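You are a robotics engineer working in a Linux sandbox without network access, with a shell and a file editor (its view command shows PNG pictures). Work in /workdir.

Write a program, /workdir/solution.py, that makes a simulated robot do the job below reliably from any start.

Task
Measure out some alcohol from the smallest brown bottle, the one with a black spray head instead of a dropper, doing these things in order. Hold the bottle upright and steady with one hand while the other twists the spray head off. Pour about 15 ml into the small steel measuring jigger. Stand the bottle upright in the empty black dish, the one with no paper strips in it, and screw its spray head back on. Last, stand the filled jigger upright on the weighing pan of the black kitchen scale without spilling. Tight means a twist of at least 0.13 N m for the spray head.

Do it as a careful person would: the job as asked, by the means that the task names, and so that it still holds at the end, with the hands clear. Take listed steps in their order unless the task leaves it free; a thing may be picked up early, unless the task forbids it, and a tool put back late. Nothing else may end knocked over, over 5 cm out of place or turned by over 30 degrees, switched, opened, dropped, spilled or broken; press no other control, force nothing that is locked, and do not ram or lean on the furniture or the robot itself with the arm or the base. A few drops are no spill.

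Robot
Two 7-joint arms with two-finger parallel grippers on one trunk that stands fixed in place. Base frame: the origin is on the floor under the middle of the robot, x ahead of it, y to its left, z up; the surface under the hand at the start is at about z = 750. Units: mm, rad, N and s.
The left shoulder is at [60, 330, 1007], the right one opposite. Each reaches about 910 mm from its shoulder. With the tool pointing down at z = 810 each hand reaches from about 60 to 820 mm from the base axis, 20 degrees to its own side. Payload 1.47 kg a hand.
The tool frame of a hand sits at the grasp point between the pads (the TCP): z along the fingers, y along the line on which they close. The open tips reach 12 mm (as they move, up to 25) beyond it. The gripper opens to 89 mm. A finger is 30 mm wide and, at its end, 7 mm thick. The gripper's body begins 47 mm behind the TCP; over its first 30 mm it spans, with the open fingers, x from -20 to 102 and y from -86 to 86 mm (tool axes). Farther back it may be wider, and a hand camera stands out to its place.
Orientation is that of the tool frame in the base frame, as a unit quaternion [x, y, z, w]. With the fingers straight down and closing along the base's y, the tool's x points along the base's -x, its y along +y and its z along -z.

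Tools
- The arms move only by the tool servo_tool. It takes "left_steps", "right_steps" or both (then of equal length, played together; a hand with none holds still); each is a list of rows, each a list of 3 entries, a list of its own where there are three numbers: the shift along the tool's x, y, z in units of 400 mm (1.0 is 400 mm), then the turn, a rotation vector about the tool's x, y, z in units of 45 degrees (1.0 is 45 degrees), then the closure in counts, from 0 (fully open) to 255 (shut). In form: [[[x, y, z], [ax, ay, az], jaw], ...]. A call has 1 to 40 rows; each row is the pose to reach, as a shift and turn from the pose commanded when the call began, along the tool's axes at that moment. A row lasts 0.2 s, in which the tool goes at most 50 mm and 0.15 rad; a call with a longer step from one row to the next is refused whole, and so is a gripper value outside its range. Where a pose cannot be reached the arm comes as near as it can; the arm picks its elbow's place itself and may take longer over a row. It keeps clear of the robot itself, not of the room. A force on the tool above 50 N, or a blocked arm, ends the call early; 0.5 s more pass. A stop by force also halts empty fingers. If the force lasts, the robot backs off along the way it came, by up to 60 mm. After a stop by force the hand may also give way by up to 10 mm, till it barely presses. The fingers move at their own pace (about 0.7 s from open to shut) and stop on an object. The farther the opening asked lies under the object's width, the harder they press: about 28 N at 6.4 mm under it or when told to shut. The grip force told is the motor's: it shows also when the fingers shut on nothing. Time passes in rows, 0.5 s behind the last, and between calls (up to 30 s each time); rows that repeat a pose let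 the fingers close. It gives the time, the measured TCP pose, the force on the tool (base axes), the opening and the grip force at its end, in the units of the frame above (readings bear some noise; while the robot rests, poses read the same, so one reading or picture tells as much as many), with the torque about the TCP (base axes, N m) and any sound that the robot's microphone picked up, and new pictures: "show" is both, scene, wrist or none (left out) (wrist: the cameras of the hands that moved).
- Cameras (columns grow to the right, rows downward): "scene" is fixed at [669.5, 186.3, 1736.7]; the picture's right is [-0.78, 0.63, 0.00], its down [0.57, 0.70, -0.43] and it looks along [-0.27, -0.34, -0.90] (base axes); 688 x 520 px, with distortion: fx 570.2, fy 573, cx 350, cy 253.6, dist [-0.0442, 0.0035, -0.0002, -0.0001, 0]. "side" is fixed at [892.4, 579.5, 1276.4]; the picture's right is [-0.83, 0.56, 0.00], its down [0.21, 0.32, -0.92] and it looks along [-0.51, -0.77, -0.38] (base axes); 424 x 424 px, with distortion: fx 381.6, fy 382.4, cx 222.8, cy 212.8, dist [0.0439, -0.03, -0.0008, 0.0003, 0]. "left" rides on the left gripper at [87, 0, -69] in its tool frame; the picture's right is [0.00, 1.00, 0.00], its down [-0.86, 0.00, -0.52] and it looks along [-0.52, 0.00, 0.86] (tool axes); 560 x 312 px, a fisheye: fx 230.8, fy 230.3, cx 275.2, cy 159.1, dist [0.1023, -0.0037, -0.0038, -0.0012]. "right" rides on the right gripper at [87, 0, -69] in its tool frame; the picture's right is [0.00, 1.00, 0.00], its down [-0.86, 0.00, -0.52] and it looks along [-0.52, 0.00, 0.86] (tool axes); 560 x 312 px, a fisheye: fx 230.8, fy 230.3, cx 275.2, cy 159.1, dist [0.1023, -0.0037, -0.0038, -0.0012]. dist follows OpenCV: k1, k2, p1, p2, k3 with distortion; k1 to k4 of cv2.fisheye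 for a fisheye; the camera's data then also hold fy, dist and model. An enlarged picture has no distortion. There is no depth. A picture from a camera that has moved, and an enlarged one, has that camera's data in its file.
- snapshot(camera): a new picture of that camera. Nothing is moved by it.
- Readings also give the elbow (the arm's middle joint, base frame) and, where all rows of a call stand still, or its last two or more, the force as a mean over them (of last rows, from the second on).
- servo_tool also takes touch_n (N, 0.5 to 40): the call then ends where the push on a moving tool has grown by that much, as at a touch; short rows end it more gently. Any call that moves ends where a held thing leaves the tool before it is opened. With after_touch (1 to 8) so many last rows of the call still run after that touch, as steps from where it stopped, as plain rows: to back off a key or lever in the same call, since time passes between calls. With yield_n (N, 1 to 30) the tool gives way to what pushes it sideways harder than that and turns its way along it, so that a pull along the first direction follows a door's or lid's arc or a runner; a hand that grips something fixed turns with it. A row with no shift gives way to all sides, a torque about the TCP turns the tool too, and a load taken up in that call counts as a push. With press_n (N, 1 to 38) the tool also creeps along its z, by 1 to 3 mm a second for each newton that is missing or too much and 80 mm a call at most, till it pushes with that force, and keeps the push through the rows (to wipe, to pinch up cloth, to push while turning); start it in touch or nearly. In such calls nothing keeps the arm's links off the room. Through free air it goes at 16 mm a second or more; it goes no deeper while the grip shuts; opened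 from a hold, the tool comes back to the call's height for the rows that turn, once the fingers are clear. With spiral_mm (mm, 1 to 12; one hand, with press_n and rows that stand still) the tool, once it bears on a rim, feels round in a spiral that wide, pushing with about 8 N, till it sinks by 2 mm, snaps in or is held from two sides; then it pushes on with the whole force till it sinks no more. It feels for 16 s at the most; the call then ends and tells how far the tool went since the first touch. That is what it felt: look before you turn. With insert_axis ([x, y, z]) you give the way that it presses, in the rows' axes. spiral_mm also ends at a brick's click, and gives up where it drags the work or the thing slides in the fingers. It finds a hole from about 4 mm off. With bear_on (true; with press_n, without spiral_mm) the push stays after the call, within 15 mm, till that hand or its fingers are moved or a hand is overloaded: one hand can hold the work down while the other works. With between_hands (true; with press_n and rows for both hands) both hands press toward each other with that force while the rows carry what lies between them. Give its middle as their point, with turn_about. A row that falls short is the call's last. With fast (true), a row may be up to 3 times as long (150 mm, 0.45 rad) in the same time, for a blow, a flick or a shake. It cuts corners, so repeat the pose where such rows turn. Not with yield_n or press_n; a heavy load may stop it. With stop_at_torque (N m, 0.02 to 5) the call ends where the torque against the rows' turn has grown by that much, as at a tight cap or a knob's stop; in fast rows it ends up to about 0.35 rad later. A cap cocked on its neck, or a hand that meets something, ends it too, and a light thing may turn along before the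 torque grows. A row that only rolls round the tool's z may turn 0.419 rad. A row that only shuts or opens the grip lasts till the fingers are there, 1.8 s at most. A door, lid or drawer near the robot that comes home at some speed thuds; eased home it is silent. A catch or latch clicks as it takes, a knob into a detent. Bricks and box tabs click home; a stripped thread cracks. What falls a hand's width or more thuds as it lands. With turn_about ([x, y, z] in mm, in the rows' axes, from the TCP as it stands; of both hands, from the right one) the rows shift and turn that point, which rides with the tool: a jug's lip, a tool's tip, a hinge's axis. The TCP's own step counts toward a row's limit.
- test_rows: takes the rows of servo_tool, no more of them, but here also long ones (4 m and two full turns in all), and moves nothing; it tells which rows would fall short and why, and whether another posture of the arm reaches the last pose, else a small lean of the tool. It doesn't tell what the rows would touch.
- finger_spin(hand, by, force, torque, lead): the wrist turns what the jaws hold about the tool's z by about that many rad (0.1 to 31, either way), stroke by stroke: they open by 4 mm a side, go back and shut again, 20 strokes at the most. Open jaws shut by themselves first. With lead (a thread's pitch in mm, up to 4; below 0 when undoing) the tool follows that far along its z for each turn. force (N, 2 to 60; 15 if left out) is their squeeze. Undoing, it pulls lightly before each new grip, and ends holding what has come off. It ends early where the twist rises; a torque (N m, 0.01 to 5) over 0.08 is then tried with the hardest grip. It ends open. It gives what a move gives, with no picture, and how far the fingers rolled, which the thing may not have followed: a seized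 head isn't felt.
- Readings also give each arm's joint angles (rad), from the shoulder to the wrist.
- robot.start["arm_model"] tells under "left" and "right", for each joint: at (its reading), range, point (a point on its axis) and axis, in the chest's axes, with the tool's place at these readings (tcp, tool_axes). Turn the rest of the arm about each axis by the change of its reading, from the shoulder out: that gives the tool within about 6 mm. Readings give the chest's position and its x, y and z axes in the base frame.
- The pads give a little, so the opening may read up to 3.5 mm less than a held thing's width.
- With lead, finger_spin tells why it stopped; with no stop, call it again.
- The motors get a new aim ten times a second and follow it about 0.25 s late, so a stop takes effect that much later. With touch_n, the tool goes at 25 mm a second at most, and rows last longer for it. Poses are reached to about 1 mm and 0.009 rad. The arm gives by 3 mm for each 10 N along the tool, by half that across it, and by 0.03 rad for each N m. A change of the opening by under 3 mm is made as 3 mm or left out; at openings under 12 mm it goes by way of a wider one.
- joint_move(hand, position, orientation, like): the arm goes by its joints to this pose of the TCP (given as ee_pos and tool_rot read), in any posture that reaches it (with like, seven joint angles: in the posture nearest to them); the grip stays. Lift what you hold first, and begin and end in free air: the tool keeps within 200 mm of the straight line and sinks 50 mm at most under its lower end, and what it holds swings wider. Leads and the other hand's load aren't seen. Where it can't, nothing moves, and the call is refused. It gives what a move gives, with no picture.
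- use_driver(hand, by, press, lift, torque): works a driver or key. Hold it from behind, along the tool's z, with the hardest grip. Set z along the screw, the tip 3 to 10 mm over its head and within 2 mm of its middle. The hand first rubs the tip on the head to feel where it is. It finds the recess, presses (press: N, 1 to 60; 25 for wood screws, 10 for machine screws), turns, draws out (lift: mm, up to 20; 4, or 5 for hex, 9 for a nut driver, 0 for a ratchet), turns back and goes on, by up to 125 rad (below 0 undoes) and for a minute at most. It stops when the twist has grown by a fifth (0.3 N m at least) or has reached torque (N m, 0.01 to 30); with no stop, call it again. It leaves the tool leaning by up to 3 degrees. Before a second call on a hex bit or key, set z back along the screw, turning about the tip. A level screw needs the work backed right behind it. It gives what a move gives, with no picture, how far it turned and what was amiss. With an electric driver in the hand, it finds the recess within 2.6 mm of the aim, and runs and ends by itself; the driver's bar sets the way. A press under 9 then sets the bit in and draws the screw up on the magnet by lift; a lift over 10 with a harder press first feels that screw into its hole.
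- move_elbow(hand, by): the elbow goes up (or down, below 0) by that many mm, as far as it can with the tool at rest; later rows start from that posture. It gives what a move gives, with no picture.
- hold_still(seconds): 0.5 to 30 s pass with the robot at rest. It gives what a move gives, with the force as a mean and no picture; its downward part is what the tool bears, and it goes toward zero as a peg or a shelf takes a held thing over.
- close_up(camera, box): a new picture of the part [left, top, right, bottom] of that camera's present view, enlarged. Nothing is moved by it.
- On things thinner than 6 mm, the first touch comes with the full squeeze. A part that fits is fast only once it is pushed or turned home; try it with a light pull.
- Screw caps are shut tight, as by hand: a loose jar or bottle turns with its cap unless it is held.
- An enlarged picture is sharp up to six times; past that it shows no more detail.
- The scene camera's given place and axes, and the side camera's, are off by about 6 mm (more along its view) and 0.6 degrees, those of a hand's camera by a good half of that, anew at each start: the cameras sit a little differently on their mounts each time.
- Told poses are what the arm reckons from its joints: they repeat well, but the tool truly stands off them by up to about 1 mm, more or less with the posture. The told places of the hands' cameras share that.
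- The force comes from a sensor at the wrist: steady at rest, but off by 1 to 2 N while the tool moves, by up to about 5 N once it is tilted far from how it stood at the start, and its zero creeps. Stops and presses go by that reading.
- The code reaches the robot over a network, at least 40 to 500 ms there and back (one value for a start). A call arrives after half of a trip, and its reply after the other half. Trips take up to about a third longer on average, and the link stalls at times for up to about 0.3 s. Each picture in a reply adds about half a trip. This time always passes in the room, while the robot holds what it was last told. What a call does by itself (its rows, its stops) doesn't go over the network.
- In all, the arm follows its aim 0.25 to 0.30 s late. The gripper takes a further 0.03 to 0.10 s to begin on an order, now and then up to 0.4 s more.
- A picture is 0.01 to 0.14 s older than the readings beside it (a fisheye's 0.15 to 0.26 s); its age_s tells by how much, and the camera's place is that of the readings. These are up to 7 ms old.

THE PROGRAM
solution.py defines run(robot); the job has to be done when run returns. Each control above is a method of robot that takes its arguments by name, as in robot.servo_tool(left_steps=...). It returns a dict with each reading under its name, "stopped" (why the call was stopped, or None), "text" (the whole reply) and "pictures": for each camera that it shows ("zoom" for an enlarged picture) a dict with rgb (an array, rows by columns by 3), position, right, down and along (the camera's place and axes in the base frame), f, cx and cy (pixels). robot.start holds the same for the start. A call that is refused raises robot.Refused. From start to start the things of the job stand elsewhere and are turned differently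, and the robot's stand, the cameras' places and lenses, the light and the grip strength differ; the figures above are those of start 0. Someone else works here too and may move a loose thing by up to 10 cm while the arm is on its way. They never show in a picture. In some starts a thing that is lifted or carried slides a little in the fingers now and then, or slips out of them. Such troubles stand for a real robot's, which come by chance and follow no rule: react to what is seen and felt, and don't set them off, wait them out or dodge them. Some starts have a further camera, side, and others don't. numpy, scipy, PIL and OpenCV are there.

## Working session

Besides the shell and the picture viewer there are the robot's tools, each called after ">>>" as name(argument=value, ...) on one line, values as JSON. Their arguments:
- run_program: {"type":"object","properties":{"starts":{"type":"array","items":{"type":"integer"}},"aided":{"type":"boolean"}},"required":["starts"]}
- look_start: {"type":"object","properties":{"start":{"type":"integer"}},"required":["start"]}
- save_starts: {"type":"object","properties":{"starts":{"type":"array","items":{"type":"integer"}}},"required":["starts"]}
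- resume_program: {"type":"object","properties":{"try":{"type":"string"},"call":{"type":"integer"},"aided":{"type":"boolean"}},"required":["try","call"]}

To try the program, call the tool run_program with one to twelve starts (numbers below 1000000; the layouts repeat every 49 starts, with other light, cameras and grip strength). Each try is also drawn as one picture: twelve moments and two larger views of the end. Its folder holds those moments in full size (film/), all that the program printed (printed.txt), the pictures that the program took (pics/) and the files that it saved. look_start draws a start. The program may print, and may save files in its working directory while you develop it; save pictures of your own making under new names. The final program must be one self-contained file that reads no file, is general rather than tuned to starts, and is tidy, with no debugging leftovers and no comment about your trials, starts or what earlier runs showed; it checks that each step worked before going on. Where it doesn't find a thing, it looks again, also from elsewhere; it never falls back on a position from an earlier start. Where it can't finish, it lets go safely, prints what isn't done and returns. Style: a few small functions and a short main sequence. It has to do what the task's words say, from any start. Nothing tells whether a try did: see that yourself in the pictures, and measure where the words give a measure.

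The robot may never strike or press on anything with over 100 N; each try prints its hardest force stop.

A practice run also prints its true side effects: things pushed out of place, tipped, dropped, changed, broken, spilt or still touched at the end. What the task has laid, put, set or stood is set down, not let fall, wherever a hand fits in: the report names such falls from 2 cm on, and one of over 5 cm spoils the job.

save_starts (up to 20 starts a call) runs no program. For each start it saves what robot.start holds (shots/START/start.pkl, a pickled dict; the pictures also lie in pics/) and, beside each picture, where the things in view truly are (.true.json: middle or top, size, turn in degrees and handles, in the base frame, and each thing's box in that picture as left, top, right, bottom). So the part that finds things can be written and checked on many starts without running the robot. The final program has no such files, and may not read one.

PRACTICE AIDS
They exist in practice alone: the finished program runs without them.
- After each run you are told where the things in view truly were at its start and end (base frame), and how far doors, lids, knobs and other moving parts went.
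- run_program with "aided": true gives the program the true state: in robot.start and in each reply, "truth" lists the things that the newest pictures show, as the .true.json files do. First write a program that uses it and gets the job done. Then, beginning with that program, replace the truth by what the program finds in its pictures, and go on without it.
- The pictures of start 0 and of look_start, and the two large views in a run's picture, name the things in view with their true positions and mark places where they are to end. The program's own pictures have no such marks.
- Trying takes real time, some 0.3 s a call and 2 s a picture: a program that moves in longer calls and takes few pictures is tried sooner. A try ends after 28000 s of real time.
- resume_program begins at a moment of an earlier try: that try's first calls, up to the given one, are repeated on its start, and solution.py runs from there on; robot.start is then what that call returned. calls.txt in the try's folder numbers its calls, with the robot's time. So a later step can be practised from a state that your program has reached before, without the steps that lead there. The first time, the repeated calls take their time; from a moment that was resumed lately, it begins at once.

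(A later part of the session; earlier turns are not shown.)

```bash
cd /workdir && ls && wc -l src/* && cat src/a_base.py src/b_chain.py
```

```text
ana.py
body.py
build.sh
exp.sh
lg.py
lib0.py
lib1.py
log.txt
mont.py
pics
runs
shots
solution.py
src
start0
t1.py
t2.py
t3.py
t4.py
t5.py
v
vis.py
   70 src/a_base.py
   70 src/b_chain.py
  115 src/c_vision.py
  112 src/d_arm.py
   98 src/e_scene.py
  191 src/f_job.py
   10 src/y_exp.txt
   62 src/z_dev.py
  728 total
"""Measure 15 ml out of the spray bottle into the jigger, close the bottle in the empty dish, weigh the jigger.

Lengths are in mm and angles in degrees. A pose is (x, y, z, heading, pitch): the fingers point along the
heading, so many degrees below level, and close along a level line. A place is (x, y, z, yaw) of a thing's foot.
"""
import cv2
import numpy as np
from scipy import ndimage
from scipy.spatial.transform import Rotation

TABLE = 750.0
UP = np.array([0.0, 0.0, 1.0])
SIZE = {'bottle': (19, 110), 'jigger': (20, 85), 'dish': (52, 30), 'scale': (140, 18)}  # radius, height
# pitch, height of the grasp, how far the thing's axis lies beyond the TCP, opening to come in with, width held
GRIP = {'bottle': (15, 40, 8, 62, 37.2), 'jigger': (30, 36, 5, 60, 30.4), 'head': (90, 93, 0, 36, 22.0)}
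CARRY = 125     # lift that clears the other things
STROKE = 35     # the twisting hand turns this far either way before it would meet the holding hand's camera


class Failed(Exception):
    """A step did not work out."""


class Slipped(Failed):
    """What a hand held has slipped out of it."""


# ---------------------------------------------------------------- poses and paths

def pointing(heading, pitch):
    heading, pitch = np.broadcast_arrays(np.radians(heading), np.radians(pitch))
    return np.stack([np.cos(heading) * np.cos(pitch), np.sin(heading) * np.cos(pitch), -np.sin(pitch)], -1)


def frame(pose):
    heading, pitch = pose[..., 3], pose[..., 4]
    return np.stack([pointing(heading, pitch - 90), pointing(heading - 90, 0), pointing(heading, pitch)], -1)


def grasp(kind, foot, heading, up=0, back=0, tilt=0):
    """Pose of a hand that holds a thing whose foot is there, or that waits so far above and behind it."""
    pitch, height, depth = GRIP[kind][:3]
    tcp = (np.asarray(foot)[..., :3] + UP * up + height * pointing(heading, tilt - 90)
           - (depth + back) * pointing(heading, pitch + tilt))
    return np.stack(np.broadcast_arrays(*np.moveaxis(tcp, -1, 0), heading, pitch + tilt), -1)


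def approach(kind, foot, heading):
    """Key poses on the way to a thing: high up, where the camera sees all of it, and at it."""
    return [grasp(kind, foot, heading, 190, 60), grasp(kind, foot, heading, 30, 90), grasp(kind, foot, heading)]


def pouring(jigger, heading, tilt):
    """Pose that keeps the tilted bottle's lip over the jigger's middle and its body clear of the rim."""
    height = np.interp(tilt, [0, 45, 65, 75, 90, 110], [115, 62, 30, 21, 15, 10])
    lip = jigger[:3] + UP * (SIZE['jigger'][1] + height) + 2 * pointing(heading, 0)
    return grasp('bottle', lip - 80 * pointing(heading, tilt - 90) - 7 * pointing(heading, tilt), heading, tilt=tilt)


def trace(keys, step, turn):
    """Poses along straight legs between key poses, at most `step` and `turn` apart."""
    way = []
    for start, end in zip(keys, keys[1:]):
        leg = np.asarray(end) - start
        count = max(np.linalg.norm(leg[..., :3], axis=-1).max() / step,
                    np.linalg.norm(leg[..., 3:], axis=-1).max() / turn)
        way += [start + leg * part for part in np.linspace(0, 1, int(count) + 2)[1:]]
    return way


class Chain:
    """An arm's kinematics, to foresee whether the servo gets along a path."""

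    # balls (x, y, z, radius) that stand for the hand, in the tool frame
    HAND = np.array([[0, 36, 10, 8], [0, -36, 10, 8], [0, 38, -15, 9], [0, -38, -15, 9], [0, 48, -45, 18],
                     [0, -48, -45, 18], [0, 0, -85, 42], [-36, 0, -90, 22], [0, 0, -150, 42]])

    def __init__(self, start, side):
        model, chest = start['arm_model'][side], np.array(start['chest position'])
        self.zero, (self.low, self.high) = np.array(model['at']), np.array(model['range']).T
        self.points, self.axes = model['point'] + chest, np.array(model['axis'])
        self.tcp, self.tool = model['tcp'] + chest, np.array(model['tool_axes']).T
        self.cross = np.cross(np.eye(3), self.axes[:, None])
        self.columns = [(*(arm['point'][0] + chest)[:2], 80, 1080) for arm in start['arm_model'].values()]

    def forward(self, angles):
        """TCP, tool axes, joint places and joint axes for each row of joint angles."""
        turn = (angles - self.zero)[..., None, None]
        turns = np.eye(3) + np.sin(turn) * self.cross + (1 - np.cos(turn)) * (self.cross @ self.cross)
        rotation, shift, points, axes = np.tile(np.eye(3), (len(angles), 1, 1)), 0, [], []
        for joint in range(7):
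            points.append(rotation @ self.points[joint] + shift)
            axes.append(rotation @ self.axes[joint])
            rotation = rotation @ turns[:, joint]
            shift = points[-1] - rotation @ self.points[joint]
        return rotation @ self.tcp + shift, rotation @ self.tool, np.stack(points, 1), np.stack(axes, 1)

    def solve(self, poses, angles, rounds):
        """Least-motion steps of the joints toward the poses."""
        for _ in range(rounds):
            tcp, tool, points, axes = self.forward(angles)
            error = np.hstack([(poses[:, :3] - tcp) / 300, np.cross(tool, frame(poses), axis=1).sum(2) / 2])
            effect = np.concatenate([np.cross(axes, tcp[:, None] - points) / 300, axes], 2)
            normal = effect.transpose(0, 2, 1) @ effect + 1e-3 * np.eye(6)
            step = (effect @ np.linalg.solve(normal, error[..., None]))[..., 0]
            step /= np.maximum(1, np.abs(step).max(1, keepdims=True) / 0.4)
            angles = np.clip(angles + step, self.low, self.high)
        return angles

    def margins(self, poses, angles, obstacles):
        """Reserves (1 or more is ample, below 0 fails) in reach, joint range, height and clearance."""
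        tcp, tool, points, _ = self.forward(angles)
        miss = np.linalg.norm(tcp - poses[:, :3], axis=1) + 100 * np.abs(tool - frame(poses)).max((1, 2))
        balls = np.hstack([tcp[:, None] + self.HAND[:, :3] @ tool.transpose(0, 2, 1), points[:, 5:6]])
        x, y, radius, top = np.array([*obstacles, *self.columns]).T[..., None, None]
        gaps = np.maximum(np.hypot(balls[..., 0] - x, balls[..., 1] - y) - radius, balls[..., 2] - top)
        gaps = gaps.min(0) - [*self.HAND[:, 3], 60]
        return np.stack([2 - miss / 2, np.minimum(angles - self.low, self.high - angles).min(1) / 0.4 - 0.1,
                         (2.8 - angles[:, 3]) / 0.3, (points[:, 5, 2] - TABLE - 65) / 60,
                         (points[:, 3, 2] - TABLE - 130) / 80, gaps[:, :4].min(1) / 15, gaps[:, 4:].min(1) / 30], 1)

    def cost(self, keys, angles, obstacles):
        """How tight each path is for an arm that sets out in those postures; infinite where it fails."""
        alive, worst = np.arange(len(angles)), np.ones((len(angles), 7))
        for poses in [keys[0], *trace(keys, 50, 10)]:
            before, angles = angles, self.solve(poses[alive], angles, 2)
            worst[alive] = np.minimum(worst[alive], self.margins(poses[alive], angles, obstacles))
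            good = (worst[alive].min(1) > 0) & (np.abs(angles - before).max(1) < 0.5)
            alive, angles = alive[good], angles[good]
            if not len(alive):
                break
        cost = np.full(len(worst), np.inf)
        cost[alive] = ((1 - worst[alive]) ** 2).sum(1)
        return cost

    def postures(self, poses):
        """One posture, found from a random guess, for each pose."""
        return self.solve(poses, 0.8 * np.random.default_rng(0).uniform(self.low, self.high, (len(poses), 7)), 25)
```

```bash
cd /workdir && cat src/c_vision.py src/d_arm.py
```

```text
# ---------------------------------------------------------------- seeing

class View:
    """A picture together with the camera that took it."""

    def __init__(self, picture, shift=0):
        self.picture, self.rgb = picture, picture['rgb'].astype(np.float32)
        self.eye = np.array(picture['position']) + shift
        self.axes = np.array([picture['right'], picture['down'], picture['along']])

    def project(self, points):
        lens = self.picture
        x, y, z = np.moveaxis((points - self.eye) @ self.axes.T, -1, 0)
        off = np.hypot(x, y) + 1e-9
        angle = np.minimum(np.arctan2(off, z), 1.5)
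        fisheye = lens.get('model') == 'fisheye'
        scale = (angle * np.polyval([*lens['dist'][::-1], 1], angle ** 2) if fisheye else np.tan(angle)) / off
        return lens['cy'] + lens.get('fy', lens['f']) * scale * y, lens['cx'] + lens['f'] * scale * x

    def sample(self, image, points):
        """The image's values where the points appear; NaN outside the picture."""
        return ndimage.map_coordinates(image, self.project(points), order=1, cval=np.nan)

    def contrast(self, points, normals, gap):
        """From -1 to 1: how much lighter it is `gap` mm along each normal than against it."""
        rays = points - self.eye
        far = np.linalg.norm(rays, axis=-1, keepdims=True)
        seen = (normals ** 2).sum(-1, keepdims=True) - ((normals * rays).sum(-1, keepdims=True) / far) ** 2
        across = gap * normals / np.sqrt(np.maximum(seen, 0.1))
        blur = max(0.5, 0.4 * gap * self.picture['f'] / np.median(far))
        tone = np.log(cv2.GaussianBlur(self.rgb.mean(2), (0, 0), blur) + 20)
        return np.tanh((self.sample(tone, points + across) - self.sample(tone, points - across)) / 0.6)


def round_outline(walls, rims):
    """Outline of a round thing, as points and outward normals for given places and a given eye.

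    Walls are (z, r, z, r, samples); rims are (z, r, from, to, samples), in degrees from the side facing the eye.
    """
    z, r, slope = np.vstack([np.linspace((z0, r0, (r1 - r0) / (z1 - z0)), (z1, r1, (r1 - r0) / (z1 - z0)), 2 * n + 1)[1::2]
                             for z0, r0, z1, r1, n in walls] + [np.zeros((0, 3))]).T
    rim_z, rim_r, rim_angle = np.vstack([np.linspace((h, size, a0), (h, size, a1), n) for h, size, a0, a1, n in rims]).T

    def outline(places, eye):
        x, y, height = (eye - places[:, :3]).T[..., None]
        graze = np.degrees(np.arccos(np.clip((r + slope * (height - z)) / np.hypot(x, y), -1, 1)))
        out = pointing(np.degrees(np.arctan2(y, x)) + np.hstack([graze, -graze, rim_angle + 0 * x]), 0)
        points = places[:, None, :3] + out * np.r_[r, r, rim_r][:, None] + UP * np.r_[z, z, rim_z][:, None]
        return points, out - UP * np.r_[slope, slope, 0 * rim_z][:, None]
    return outline


def scale_outline(places, eye):
    side, along = np.repeat([0, 90, 180, 270], 5), np.tile(np.linspace(-0.8, 0.8, 5), 4)[:, None]
    out, reach = pointing(places[:, 3:] + side, 0), np.where(side % 180, 85, 110)[:, None]
    points = places[:, None, :3] + out * reach + np.cross(UP, out) * along * (195 - reach)
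    points[..., 2] += np.where(((eye - points) * out).sum(-1) > 0, 4, 18)
    return points, out


def finger_outline(tool):
    """Outline of the wide open fingertips of a hand with these axes."""
    edges = [((-14.3, 44.7, -24), (-14.3, 44.7, 6), (0, -1, 0)), ((-10, 44.3, 9.8), (12, 44.3, 9.8), (0, -1, 0)),
             ((15.7, 47, 9.3), (15.7, 50.5, 9.3), (0, 0, 1)), ((15.7, 51.2, -6), (15.7, 51.2, 8), (0, 1, 0))]
    finger = np.vstack([np.linspace((start, out), (end, out), 5) for start, end, out in edges])
    points, normals = (np.vstack([finger, finger * [1, -1, 1]]) @ tool.T).transpose(1, 0, 2)
    return lambda places, eye: (places[:, None, :3] + points, normals)


OUTLINE = {
    'bottle': round_outline([(2, 18.5, 56, 18.5, 5), (68, 11, 82, 11, 2), (94, 6.7, 110, 6.7, 2)],
                            [(1, 18, -50, 50, 3), (110, 6.7, 150, 210, 2)]),
    'jigger': round_outline([(0, 19.7, 32, 12.5, 3), (32, 12.5, 85, 19.7, 5)],
                            [(0, 19.7, -50, 50, 3), (85, 19.7, 110, 250, 5)]),
    'dish': round_outline([(5, 49, 30, 51.5, 1)], [(30, 51.5, 90, 270, 9), (2, 48, -50, 50, 5)]),
    'scale': scale_outline}
COARSE = {'bottle': 4, 'jigger': 4, 'dish': 6, 'scale': 12}     # search step that can't miss the thing


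def grid(middle, reach, step):
    spans = [np.arange(-(size // step), size // step + 1) * step for size in reach]
    return middle + np.stack(np.meshgrid(*spans, indexing='ij'), -1)


def match(outline, views, places, gap):
    """How well a dark thing with this outline, standing at each place, explains the pictures (1 at best)."""
    marks = [view.contrast(*outline(places, view.eye), gap) for view in views]
    return np.nansum(marks, (0, 2)) / np.maximum(np.isfinite(marks).sum((0, 2)), marks[0].shape[1])


def fit(outline, views, place, reach, steps):
    """Search round a place on ever finer grids; gives the best match and its place."""
    for step in steps:
        places = grid(place, reach, step).reshape(-1, len(place))
        scores = match(outline, views, places, max(0.8 * step, 0.5))
        place, reach = places[scores.argmax()], np.sign(reach) * 2 * step
    return scores.max(), place


def cup_radius(height):
    return 11.7 + (height - 30) * 7.5 / 55


def measure(view, jigger):
    """Millilitres in the jigger: its rim tells where it is, the far edge of the grey surface how full."""
    _, place = fit(round_outline([], [(85, 19.0, -130, 130, 24)]), [view], jigger[:3], [6, 6, 6], [1, 0.3])
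    levels = np.arange(30, 75, 0.5)
    edges = [round_outline([], [(z, cup_radius(z), 125, 235, 23)])(place[None], view.eye) for z in levels]
    marks = -view.contrast(*np.concatenate(edges, 1), 0.5).mean(1)
    level = levels[marks.argmax()]
    note('level', _, place, level, marks.max())
    floor, top = cup_radius(30), cup_radius(level)
    return np.pi / 3 * (level - 30) * (floor ** 2 + floor * top + top ** 2) / 1000


# ---------------------------------------------------------------- one arm

class Arm:
    def __init__(self, robot, side):
        self.robot, self.side, self.state, self.jaw = robot, side, robot.start, 0
        self.sign, self.chain = (1 if side == 'left' else -1), Chain(robot.start, side)
        self.first = View(robot.start['pictures'][side])
        self.mount = (self.first.eye - self.read('ee_pos')) @ self.tool(), self.first.axes @ self.tool()
        self.trust, self.mount_error = 0, np.zeros(3)
        self.calibrate(self.first.picture)

    def read(self, name):
        return np.array(self.state[f'{self.side}_{name}'])

    def tool(self):
        return Rotation.from_quat(self.read('tool_rot')).as_matrix()

    def pose(self, heading=0):
        """The present pose, its heading told as near as may be to the given one."""
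        tool = self.tool()
        turned, pitch = np.degrees([np.arctan2(tool[0, 1], -tool[1, 1]), np.arctan2(-tool[2, 2], tool[2, 0])])
        return np.array([*self.read('ee_pos'), heading + (turned - heading + 180) % 360 - 180, pitch])

    def bearing(self, place):
        x, y = place[:2] - self.chain.points[0, :2]
        return np.degrees(np.arctan2(y, x))

    def call(self, name, **arguments):
        self.state = getattr(self.robot, name)(**arguments)
        if 'left the tool' in (self.state['stopped'] or ''):
            raise Slipped(f'the {self.side} hand lost what it held')
        return self.state['stopped']

    def move(self, *keys, step=40, turn=8, **feel):
        """Servo through the poses. With a `feel` option, tells whether that stopped the move."""
        way = trace([self.pose(keys[0][3]), *keys], step, turn) + [np.asarray(keys[-1])]
        for part in np.array_split(way, 1 + len(way) // 30):
            tcp, tool = self.read('ee_pos'), self.tool()
            turns = Rotation.from_matrix(tool.T @ frame(part)).as_rotvec(degrees=True) / 45
            rows = [[a, b, self.jaw] for a, b in zip(((part[:, :3] - tcp) @ tool / 400).tolist(), turns.tolist())]
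            if self.call('servo_tool', **{f'{self.side}_steps': rows}, **feel):
                break
        if feel:
            return bool(self.state['stopped'])
        if np.abs(self.pose(way[-1][3]) - way[-1]).max() > 6:
            raise Failed(f'the {self.side} hand could not go where it should')

    def shift(self, offset, **options):
        return self.move(self.pose() + [*offset, 0, 0], **options)

    def grip(self, opening):
        self.jaw = float(np.clip(255 * (1 - opening / 88.8), 0, 255))
        self.call('servo_tool', **{f'{self.side}_steps': [[[0, 0, 0], [0, 0, 0], self.jaw]] * 2})

    def holds(self, kind):
        return abs(self.read('opening') - GRIP[kind][4]) < 3

    def plan(self, keys, obstacles=(), extra=0, free=True):
        """Cost, number and first posture of the best path; keys is a list of key poses, one row for each path.

        Unless `free`, the arm has to servo there from its present posture.
        """
        keys, now = np.array(keys), self.read('joint angles')
        if free:
            angles = self.chain.postures(keys[0])
        else:
            angles, keys = np.tile(now, (keys.shape[1], 1)), [np.array([self.pose(k[3]) for k in keys[0]]), *keys]
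        costs = self.chain.cost(keys, angles, obstacles) + extra + 0.05 * np.linalg.norm(angles - now, axis=1)
        return costs.min(), costs.argmin(), angles[costs.argmin()]

    def enter(self, pose, angles):
        quaternion = Rotation.from_matrix(frame(pose)).as_quat()
        self.call('joint_move', hand=self.side, position=pose[:3].tolist(), orientation=quaternion.tolist(),
                  like=angles.tolist())
        if np.abs(self.pose(pose[3]) - pose).max() > 6:
            raise Failed(f'the {self.side} arm could not take up its posture')

    def travel(self, *keys):
        """Go to the first pose, in a posture from which the servo gets on through the others."""
        cost, _, angles = self.plan(np.repeat(np.array(keys, float)[:, None], 150, 1))
        if np.isinf(cost):
            raise Failed(f'out of the {self.side} arm\'s reach')
        self.enter(np.array(keys[0], float), angles)

    def park(self):
        home = np.array([400, 520 * self.sign, 1100, -40 * self.sign, 65])
        if np.abs(self.pose() - home).max() > 6:
            self.travel(home)

    def calibrate(self, picture):
        """Find how the camera truly sits on the hand from where it sees the open fingertips."""
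        tcp = self.read('ee_pos')
        score, seen = fit(finger_outline(self.tool()), [View(picture)], tcp, [12, 12, 12], [1.5, 0.6, 0.2])
        if score > self.trust:
            self.trust, self.mount_error = score, (tcp - seen) @ self.tool()

    def look(self):
        picture = self.robot.snapshot(camera=self.side)['pictures'][self.side]
        if self.trust < 0.7 and self.jaw == 0:
            self.calibrate(picture)
        return View(picture, self.tool() @ self.mount_error)

    def zoom(self, point, radius):
        """Enlarged view of a ball round a point."""
        local = (point - self.read('ee_pos')) @ self.tool() - self.mount_error - self.mount[0]
        middle = np.array(self.first.project(self.first.eye + self.mount[1] @ local @ self.first.axes))
        half = int(np.clip(self.first.picture['f'] * radius / np.linalg.norm(local), 40, 150))
        row, column = np.clip(middle, half, np.array(self.first.rgb.shape[:2]) - half).astype(int).tolist()
        reply = self.robot.close_up(camera=self.side, box=[column - half, row - half, column + half, row + half])
        return View(reply['pictures']['zoom'], self.tool() @ self.mount_error)
```

```bash
cd /workdir && cat src/e_scene.py src/f_job.py src/z_dev.py src/y_exp.txt body.py build.sh exp.sh
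```

```text
# ---------------------------------------------------------------- the table and what stands on it

class Scene:
    CELL = 10
    CELLS = grid(np.array([600, 0, TABLE]), [400, 600, 0], CELL)[:, :, 0]

    def __init__(self, robot):
        self.arms = [Arm(robot, 'left'), Arm(robot, 'right')]
        self.places, self.bare = {}, None

    def other(self, arm):
        return self.arms[arm is self.arms[0]]

    def survey(self):
        views = []
        for arm in self.arms:
            near, far = np.array([[450, 190 * arm.sign, 1100, 0, 75], [540, 190 * arm.sign, 1030, 0, 35]])
            arm.travel(near, far)
            views.append(arm.look())
            arm.move(far)
            views.append(arm.look())
        self.bare = np.any([self.bare_in(view) for view in views], 0)
        for kind in SIZE:
            self.places[kind] = self.search(kind, views)

    def bare_in(self, view):
        """Which cells show the table's own colour, taken to be the commonest one."""
        colour = np.log(np.dstack([view.sample(plane, self.CELLS) for plane in cv2.split(view.rgb)]) + 10)
        hue, light = colour - colour.mean(2, keepdims=True), colour.mean(2)
        lit = light > np.nanmedian(light) - 0.6
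        return lit & (np.linalg.norm(hue - np.median(hue[lit], 0), axis=2) < 0.17)

    def search(self, kind, views):
        step, turns = COARSE[kind], 90 * (kind == 'scale')
        places = grid(np.array([600, 0, TABLE, 0]), [400, 550, 0, turns], step)
        scores = np.array([match(OUTLINE[kind], views, row.reshape(-1, 4), 0.8 * step).reshape(row.shape[:-1])
                           for row in places])
        peaks = scores == ndimage.maximum_filter(scores, 60 // step + 3)
        found = [fit(OUTLINE[kind], views, place, [step, step, 0, min(turns, step)], [step / 2])
                 for place in places[peaks][np.argsort(-scores[peaks])[:6]]]
        if kind == 'jigger':
            found = [(score, place) for score, place in found if distance(place, self.places['bottle']) > 30]
        if kind == 'dish':
            found = [(score - 5 * strips(views, place), place) for score, place in found]
        note('search', kind, sorted(found, key=lambda pair: -pair[0])[:3])
        return max(found, key=lambda pair: pair[0])[1]

    def sight(self, arm, kind):
        """Look for a thing where it was last seen and round about; tells how far it has moved, None if it's gone."""
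        last, step, turns = self.places[kind], COARSE[kind], 45 * (kind == 'scale')
        rough, place = fit(OUTLINE[kind], [arm.look()], last, [130, 130, 0, turns], [step])
        radius, height = SIZE[kind]
        view = arm.zoom(place[:3] + UP * height / 2, radius + 45)
        score, place = fit(OUTLINE[kind], [view], place, [2 * step, 2 * step, 0, turns / 3], [step / 2, step / 8])
        note('sight', kind, rough, score, place)
        self.places[kind] = place
        return distance(place, last)

    def obstacles(self, *but):
        """Upright cylinders (x, y, radius, top) for the known things."""
        found = []
        for kind, place in self.places.items():
            radius, height = SIZE[kind]
            if kind == 'scale':
                ahead, aside = pointing(place[3] + np.array([0, 90]), 0)[:, :2]
                found += [(*place[:2] + a * ahead + b * aside, 48, TABLE + height) for a in (-72, 0, 72) for b in (-47, 47)]
            elif kind not in but:
                found.append((*place[:2], radius, place[2] + height))
        return found

    def clutter(self, place, headings):
        """The share of the table that is not bare under a hand that comes in along each heading."""
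        back, aside = grid(np.array([-130, 0]), [120, 60], 20).reshape(-1, 2).T[..., None, None]
        under = place[:3] + back * pointing(headings, 0) + aside * pointing(headings + 90, 0)
        cells = np.moveaxis(under - self.CELLS[0, 0], -1, 0)[:2] / self.CELL
        return 1 - ndimage.map_coordinates(self.bare.astype(float), cells, order=0).mean(0)

    def free_spot(self):
        """A roomy bare place in easy reach of both hands."""
        room = self.CELL * ndimage.distance_transform_edt(ndimage.binary_closing(self.bare))
        for x, y, radius, _ in self.obstacles():
            room = np.minimum(room, np.linalg.norm(self.CELLS[..., :2] - [x, y], axis=2) - radius - 25)
        merit = np.minimum(room, 85) - 0.15 * np.linalg.norm(self.CELLS[..., :2] - [500, -50], axis=2)
        return np.r_[self.CELLS.reshape(-1, 3)[merit.argmax()], 0]


def distance(place, other):
    return np.linalg.norm(place[:2] - other[:2])


def strips(views, dish):
    """The share of a dish's inside that is white in every view; a highlight shows in only some."""
    inside = grid(np.zeros(3), [42, 42, 0], 3).reshape(-1, 3)
    inside = dish[:3] + inside[np.linalg.norm(inside, axis=1) < 42] + 20 * UP
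    greys = [view.sample(view.rgb.min(2), inside) for view in views]
    return min([np.mean(grey > 130) for grey in greys if np.isfinite(grey).all()], default=1)


# ---------------------------------------------------------------- the steps of the job

def headings(arm, place, spread, seed):
    """Trial headings about the line from the shoulder to a place, and a small cost for leaving that line."""
    off = np.random.default_rng(seed).uniform(-spread, spread, 2000)
    return arm.bearing(place) + off, (off / 150) ** 2


def put_path(scene, arm, kind, place):
    """Trial paths that set a held thing down, and their costs."""
    heading, cost = headings(arm, place, 90, 1)
    return [grasp(kind, place, heading, CARRY), *approach(kind, place, heading)[::-1]], cost + scene.clutter(place, heading) / 2


def take(scene, kind, arms, onward, ignore=()):
    """Grasp a thing with the arm and heading that best suit the paths which onward(arm, headings) gives."""
    for _ in range(4):
        place, plans = scene.places[kind], []
        for arm in arms:
            heading, cost = headings(arm, place, 60, 2)
            keys, more = onward(arm, heading)
            keys = [*approach(kind, place, heading), grasp(kind, place, heading, CARRY), *keys]
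            cost, best, angles = arm.plan(keys, scene.obstacles(kind, *ignore), cost + more + scene.clutter(place, heading))
            plans.append((cost, arm, heading[best], angles))
        note('take', kind, [(c, a.side, h) for c, a, h, _ in plans])
        cost, arm, heading, angles = min(plans, key=lambda plan: plan[0])
        if np.isinf(cost):
            break
        high, near, _ = approach(kind, place, heading)
        scene.other(arm).park()
        arm.enter(high, angles)
        arm.move(near)
        moved = scene.sight(arm, kind)
        if moved < 20:
            arm.grip(GRIP[kind][3])
            arm.move(grasp(kind, scene.places[kind], heading, 20, 60), grasp(kind, scene.places[kind], heading), step=20)
            arm.grip(0)
            if arm.holds(kind):
                return arm
            arm.grip(90)
            arm.move(near)
        arm.move(high)
    raise Failed(f'could not take the {kind}')


def set_down(scene, arm, kind, place, ignore=(), into=None):
    """Bring the held thing over a place and lower it till it stands."""
    keys, extra = put_path(scene, arm, kind, place)
    cost, best, _ = arm.plan([key[:200] for key in keys], scene.obstacles(kind, *ignore), extra[:200], free=False)
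    heading = keys[0][best, 3]
    note('put', kind, place, cost, heading)
    if np.isinf(cost):
        raise Failed(f'no way to set the {kind} down')
    arm.move(grasp(kind, place, heading, CARRY), step=25, turn=5)
    if into:
        arm.move(grasp(kind, place, heading, 100, 30), step=25)
        note('into', into, arm.look() and 0)
    arm.move(grasp(kind, place, heading, 60), step=20)
    if into:
        note('into', into, arm.look() and 0)
    arm.move(grasp(kind, place, heading, 12), step=15)
    if not arm.move(grasp(kind, place, heading, -8), step=2, touch_n=3):
        raise Failed(f'the {kind} did not come to stand')
    scene.places[kind] = place


def let_go(scene, arm, kind):
    high, near, _ = approach(kind, scene.places[kind], arm.pose()[3])
    arm.grip(GRIP[kind][3])
    arm.move(near, step=20)
    arm.grip(90)
    scene.sight(arm, kind)
    arm.move(high)


def carry(scene, kind, place, into=None):
    for _ in range(4):
        arm = take(scene, kind, scene.arms, lambda arm, _: put_path(scene, arm, kind, place))
        try:
            arm.shift(UP * CARRY, step=8)
            set_down(scene, arm, kind, place, into=into)
            return let_go(scene, arm, kind)
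        except Slipped:
            arm.grip(90)
            scene.places[kind] = np.array([*arm.pose()[:2], TABLE, 0])
            arm.shift(UP * 40 - 90 * pointing(arm.pose()[3], 0))
            arm.move(approach(kind, scene.places[kind], arm.pose()[3])[0])


def twist_path(place, heading):
    return [grasp('head', place, heading + turn, up) for turn, up in ((0, 150), (STROKE, 0), (-STROKE, 0), (0, 150))]


def take_to_pour(scene):
    """Grasp the bottle with a hand that can pour it and bring it to the dish, while the other reaches its head."""
    jigger, dish, bottle = (scene.places[kind] for kind in ('jigger', 'dish', 'bottle'))

    def twists(arm, place):
        return np.isfinite(arm.plan(twist_path(place, headings(arm, place, 180, 3)[0][:200]))[0])

    def onward(arm, heading):
        keys, cost = put_path(scene, arm, 'bottle', dish + [0, 0, 5, 0])
        return [*(pouring(jigger, heading, tilt) for tilt in (0, 45, 75, 105, 75, 45, 0)), *keys], cost
    holders = [scene.other(arm) for arm in scene.arms if twists(arm, bottle) and twists(arm, dish)]
    return take(scene, 'bottle', holders, onward, ['dish', 'jigger'])


def unscrew(scene, holder):
    twister, heading, place = scene.other(holder), holder.pose()[3], scene.places['bottle']
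    holder.zoom(place[:3] + UP * 80, 45)
    twister.travel(*twist_path(place, heading))
    twister.move(grasp('head', place, heading, 55))
    view = twister.zoom(place[:3] + UP * 80, 45)
    note('twister sees', 'bottle', *fit(OUTLINE['bottle'], [view], place, [8, 8, 0, 0], [2, 0.5]))
    twister.grip(GRIP['head'][3])
    twister.move(grasp('head', place, heading - STROKE, 30), grasp('head', place, heading - STROKE), step=15)
    for stroke in range(12):
        twister.grip(0)
        if not twister.holds('head'):
            raise Failed('missed the spray head')
        twister.move(grasp('head', place, heading + STROKE, 0.7 * (stroke + 1)))
        if stroke >= 4 and not twister.shift(UP * 12, step=1.5, touch_n=3):
            break
        twister.grip(32)
        twister.move(grasp('head', place, heading - STROKE, 0.7 * (stroke + 1)))
    else:
        raise Failed('the spray head does not come off')
    twister.move(grasp('head', place, heading, 30), step=10)
    twister.move(grasp('head', place, heading, 90), step=10)
    holder.zoom(place[:3] + UP * 90, 35)
    twister.zoom(place[:3] + UP * 90, 35)
    twister.move(grasp('head', place, heading, 150))
    twister.park()


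def pour(scene, holder):
    jigger, heading = scene.places['jigger'], holder.pose()[3]
    holder.shift(UP * CARRY, step=15)
    holder.move(pouring(jigger, heading, 0) + [0, 0, 10, 0, 0], step=25)
    holder.zoom(jigger[:3] + UP * 190, 40)
    holder.move(pouring(jigger, heading, 50) + [0, 0, 25, 0, 0], turn=5)
    scene.sight(holder, 'jigger')
    jigger = scene.places['jigger']
    for tilt in np.arange(56, 112, 1.5):
        holder.move(pouring(jigger, heading, tilt), step=15, turn=2)
        volume = measure(holder.zoom(jigger[:3] + UP * 75, 36), jigger)
        note('pour', tilt, volume)
        if volume > 14:
            break
    holder.move(*(pouring(jigger, heading, back) for back in (tilt - 8, 60, 45)))
    note('poured', measure(holder.zoom(jigger[:3] + UP * 75, 36), jigger))
    holder.move(pouring(jigger, heading, 0))


def screw_on(scene, holder):
    twister, heading, place = scene.other(holder), holder.pose()[3], scene.places['bottle']
    twister.travel(*twist_path(place, heading))
    twister.move(grasp('head', place, heading, 90))
    holder.zoom(place[:3] + UP * 90, 35)
    twister.zoom(place[:3] + UP * 90, 35)
    if twister.move(grasp('head', place, heading, 25), step=3, touch_n=3):
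        raise Failed('the tube does not go in')
    twister.move(grasp('head', place, heading + STROKE, 18))
    twister.move(grasp('head', place, heading + STROKE, -2), step=1.5, touch_n=3)
    for stroke in range(10):
        twister.grip(32)
        twister.move(grasp('head', place, heading + STROKE, 2))
        twister.grip(0)
        if twister.move(grasp('head', place, heading - STROKE, 1.3), stop_at_torque=0.3):
            break
    twister.grip(45)
    holder.zoom(place[:3] + UP * 80, 45)
    twister.shift(UP * 150)
    twister.grip(90)
    twister.park()


def run(robot):
    scene = Scene(robot)
    scene.survey()
    carry(scene, 'jigger', scene.free_spot())
    carry(scene, 'bottle', scene.free_spot())
    holder = take_to_pour(scene)
    unscrew(scene, holder)
    pour(scene, holder)
    set_down(scene, holder, 'bottle', scene.places['dish'] + [0, 0, 5, 0], ['dish'], 'dish')
    screw_on(scene, holder)
    let_go(scene, holder, 'bottle')
    carry(scene, 'jigger', scene.places['scale'] + [15, 0, 18, 0], 'scale')
    for arm in scene.arms:
        arm.park()


# ---------------------------------------------------------------- development only
np.set_printoptions(precision=1, suppress=True, linewidth=200)
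LOG = open('log.txt', 'w', buffering=1)
TRUE = {}
SHORT = {'spray bottle': 'bottle', 'jigger': 'jigger', 'empty dish': 'dish', 'kitchen scale': 'scale', 'spray head': 'head'}


def tidy(x):
    if isinstance(x, (list, tuple)):
        return '(' + ' '.join(tidy(y) for y in x) + ')'
    return f'{x:.2f}' if isinstance(x, (float, np.floating)) else str(x)


def note(*words):
    kind = next((w for w in words if isinstance(w, str) and w in TRUE), None)
    print('#', *map(tidy, words), *(['| true', TRUE[kind]] if kind else []), file=LOG)


class Spy:
    def __init__(self, robot):
        self.robot, self.start, self.Refused, self.count = robot, robot.start, robot.Refused, 0
        self.truth(robot.start)

    def truth(self, reply):
        out = ''
        for t in reply.get('truth', []):
            if t['name'] in SHORT:
                now = [int(v) for v in (*t['centre'][:2], t['foot_top_z'][0], t.get('tilt', 0), t.get('yaw', 0))]
                if TRUE.get(SHORT[t['name']]) != now:
                    out += f" {SHORT[t['name']]}{now}"
                TRUE[SHORT[t['name']]] = now
        return out

    def __getattr__(self, name):
        def call(**k):
            r = getattr(self.robot, name)(**k)
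            self.count += 1
            side = k.get('hand') or k.get('camera') or ('left' if 'left_steps' in k else 'right')
            if name in ('snapshot', 'close_up'):
                print(self.count, r.get('t'), side[0], name[:5], self.truth(r), file=LOG)
            else:
                g = lambda key: np.array(r[f'{side}_{key}'])
                R = Rotation.from_quat(g('tool_rot')).as_matrix()
                angles = np.degrees([np.arctan2(R[0, 1], -R[1, 1]), np.arctan2(-R[2, 2], R[2, 0])])
                odd = [key[:60] for key in r if key not in self.start and 'mean' not in key and 'allow' not in key and 'stopped in' not in key and key != 'truth']
                print(self.count, r['t'], side[0], name[:5], np.r_[g('ee_pos'), angles], 'F', g('ft_force'), 'Tz', g('wrist_torque')[2], 'w', g('opening'),
                      'q', g('joint angles'), (r['stopped'] or '')[:70], *odd, self.truth(r), file=LOG)
            return r
        return call


job = run


def run(robot):
    try:
        job(Spy(robot))
    except Failed as error:
        print('FAILED', error)
        note('FAILED', str(error))
def resumed(robot):
    import pickle
    old = pickle.load(open('/workdir/shots/%d/start.pkl' % START, 'rb'))
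    now, robot.start = robot.start, old
    scene = Scene(robot)
    for a in scene.arms:
        a.state = now; a.jaw = 255 if a.read('gripper_force') > 5 else float(np.clip(255 * (1 - a.read('opening') / 88.8), 0, 255))
    for k, v in TRUE.items():
        if k in SIZE: scene.places[k] = np.array([v[0], v[1], v[2], 0.])
    return scene
START=0
def collar(place,heading,up,ahead=0,tilt=0):
    foot=place[:3]+UP*(66+up)+ahead*pointing(heading,0)-66*pointing(heading,tilt-90)
    return grasp('head',foot,heading,tilt=tilt)
def run(robot):
    scene=resumed(robot); h,a=scene.arms; hd=-29.3+35
    for off in ([0,0],[2,0],[0,-2.5],[-2,2],[-2.5,0],[0,2],[2,-2]):
        P=np.array([*TRUE['bottle'][:2],755.,0])+[.7,0,0,0]
        place=P+[*off,0,0]; note('OFF',off)
        a.move(collar(place,hd,18,0),collar(place,hd,17,4,10),step=5)
        a.move(collar(place,hd,4,4,10),step=1.5,touch_n=3)
        up=a.pose()[2]-collar(place,hd,0,4,10)[2]
        a.move(collar(place,hd,up,-3,10),collar(place,hd,up-1.5,-3,0),step=1,turn=1.5,press_n=4)
        note('DONE',up,a.pose()[2]-848)
        a.call('servo_tool',right_steps=[[[0,0,0],[0,0,0],255]]*5,yield_n=1)
        a.move(grasp('head',place,hd,-2),step=1.5,touch_n=3)
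        a.shift(UP*18,step=4,touch_n=20)
cd /workdir; cat src/[a-z]_*.py > solution.py
cd /workdir; cat src/[a-y]_*.py src/y_exp.txt body.py src/z_dev.py > solution.py
```

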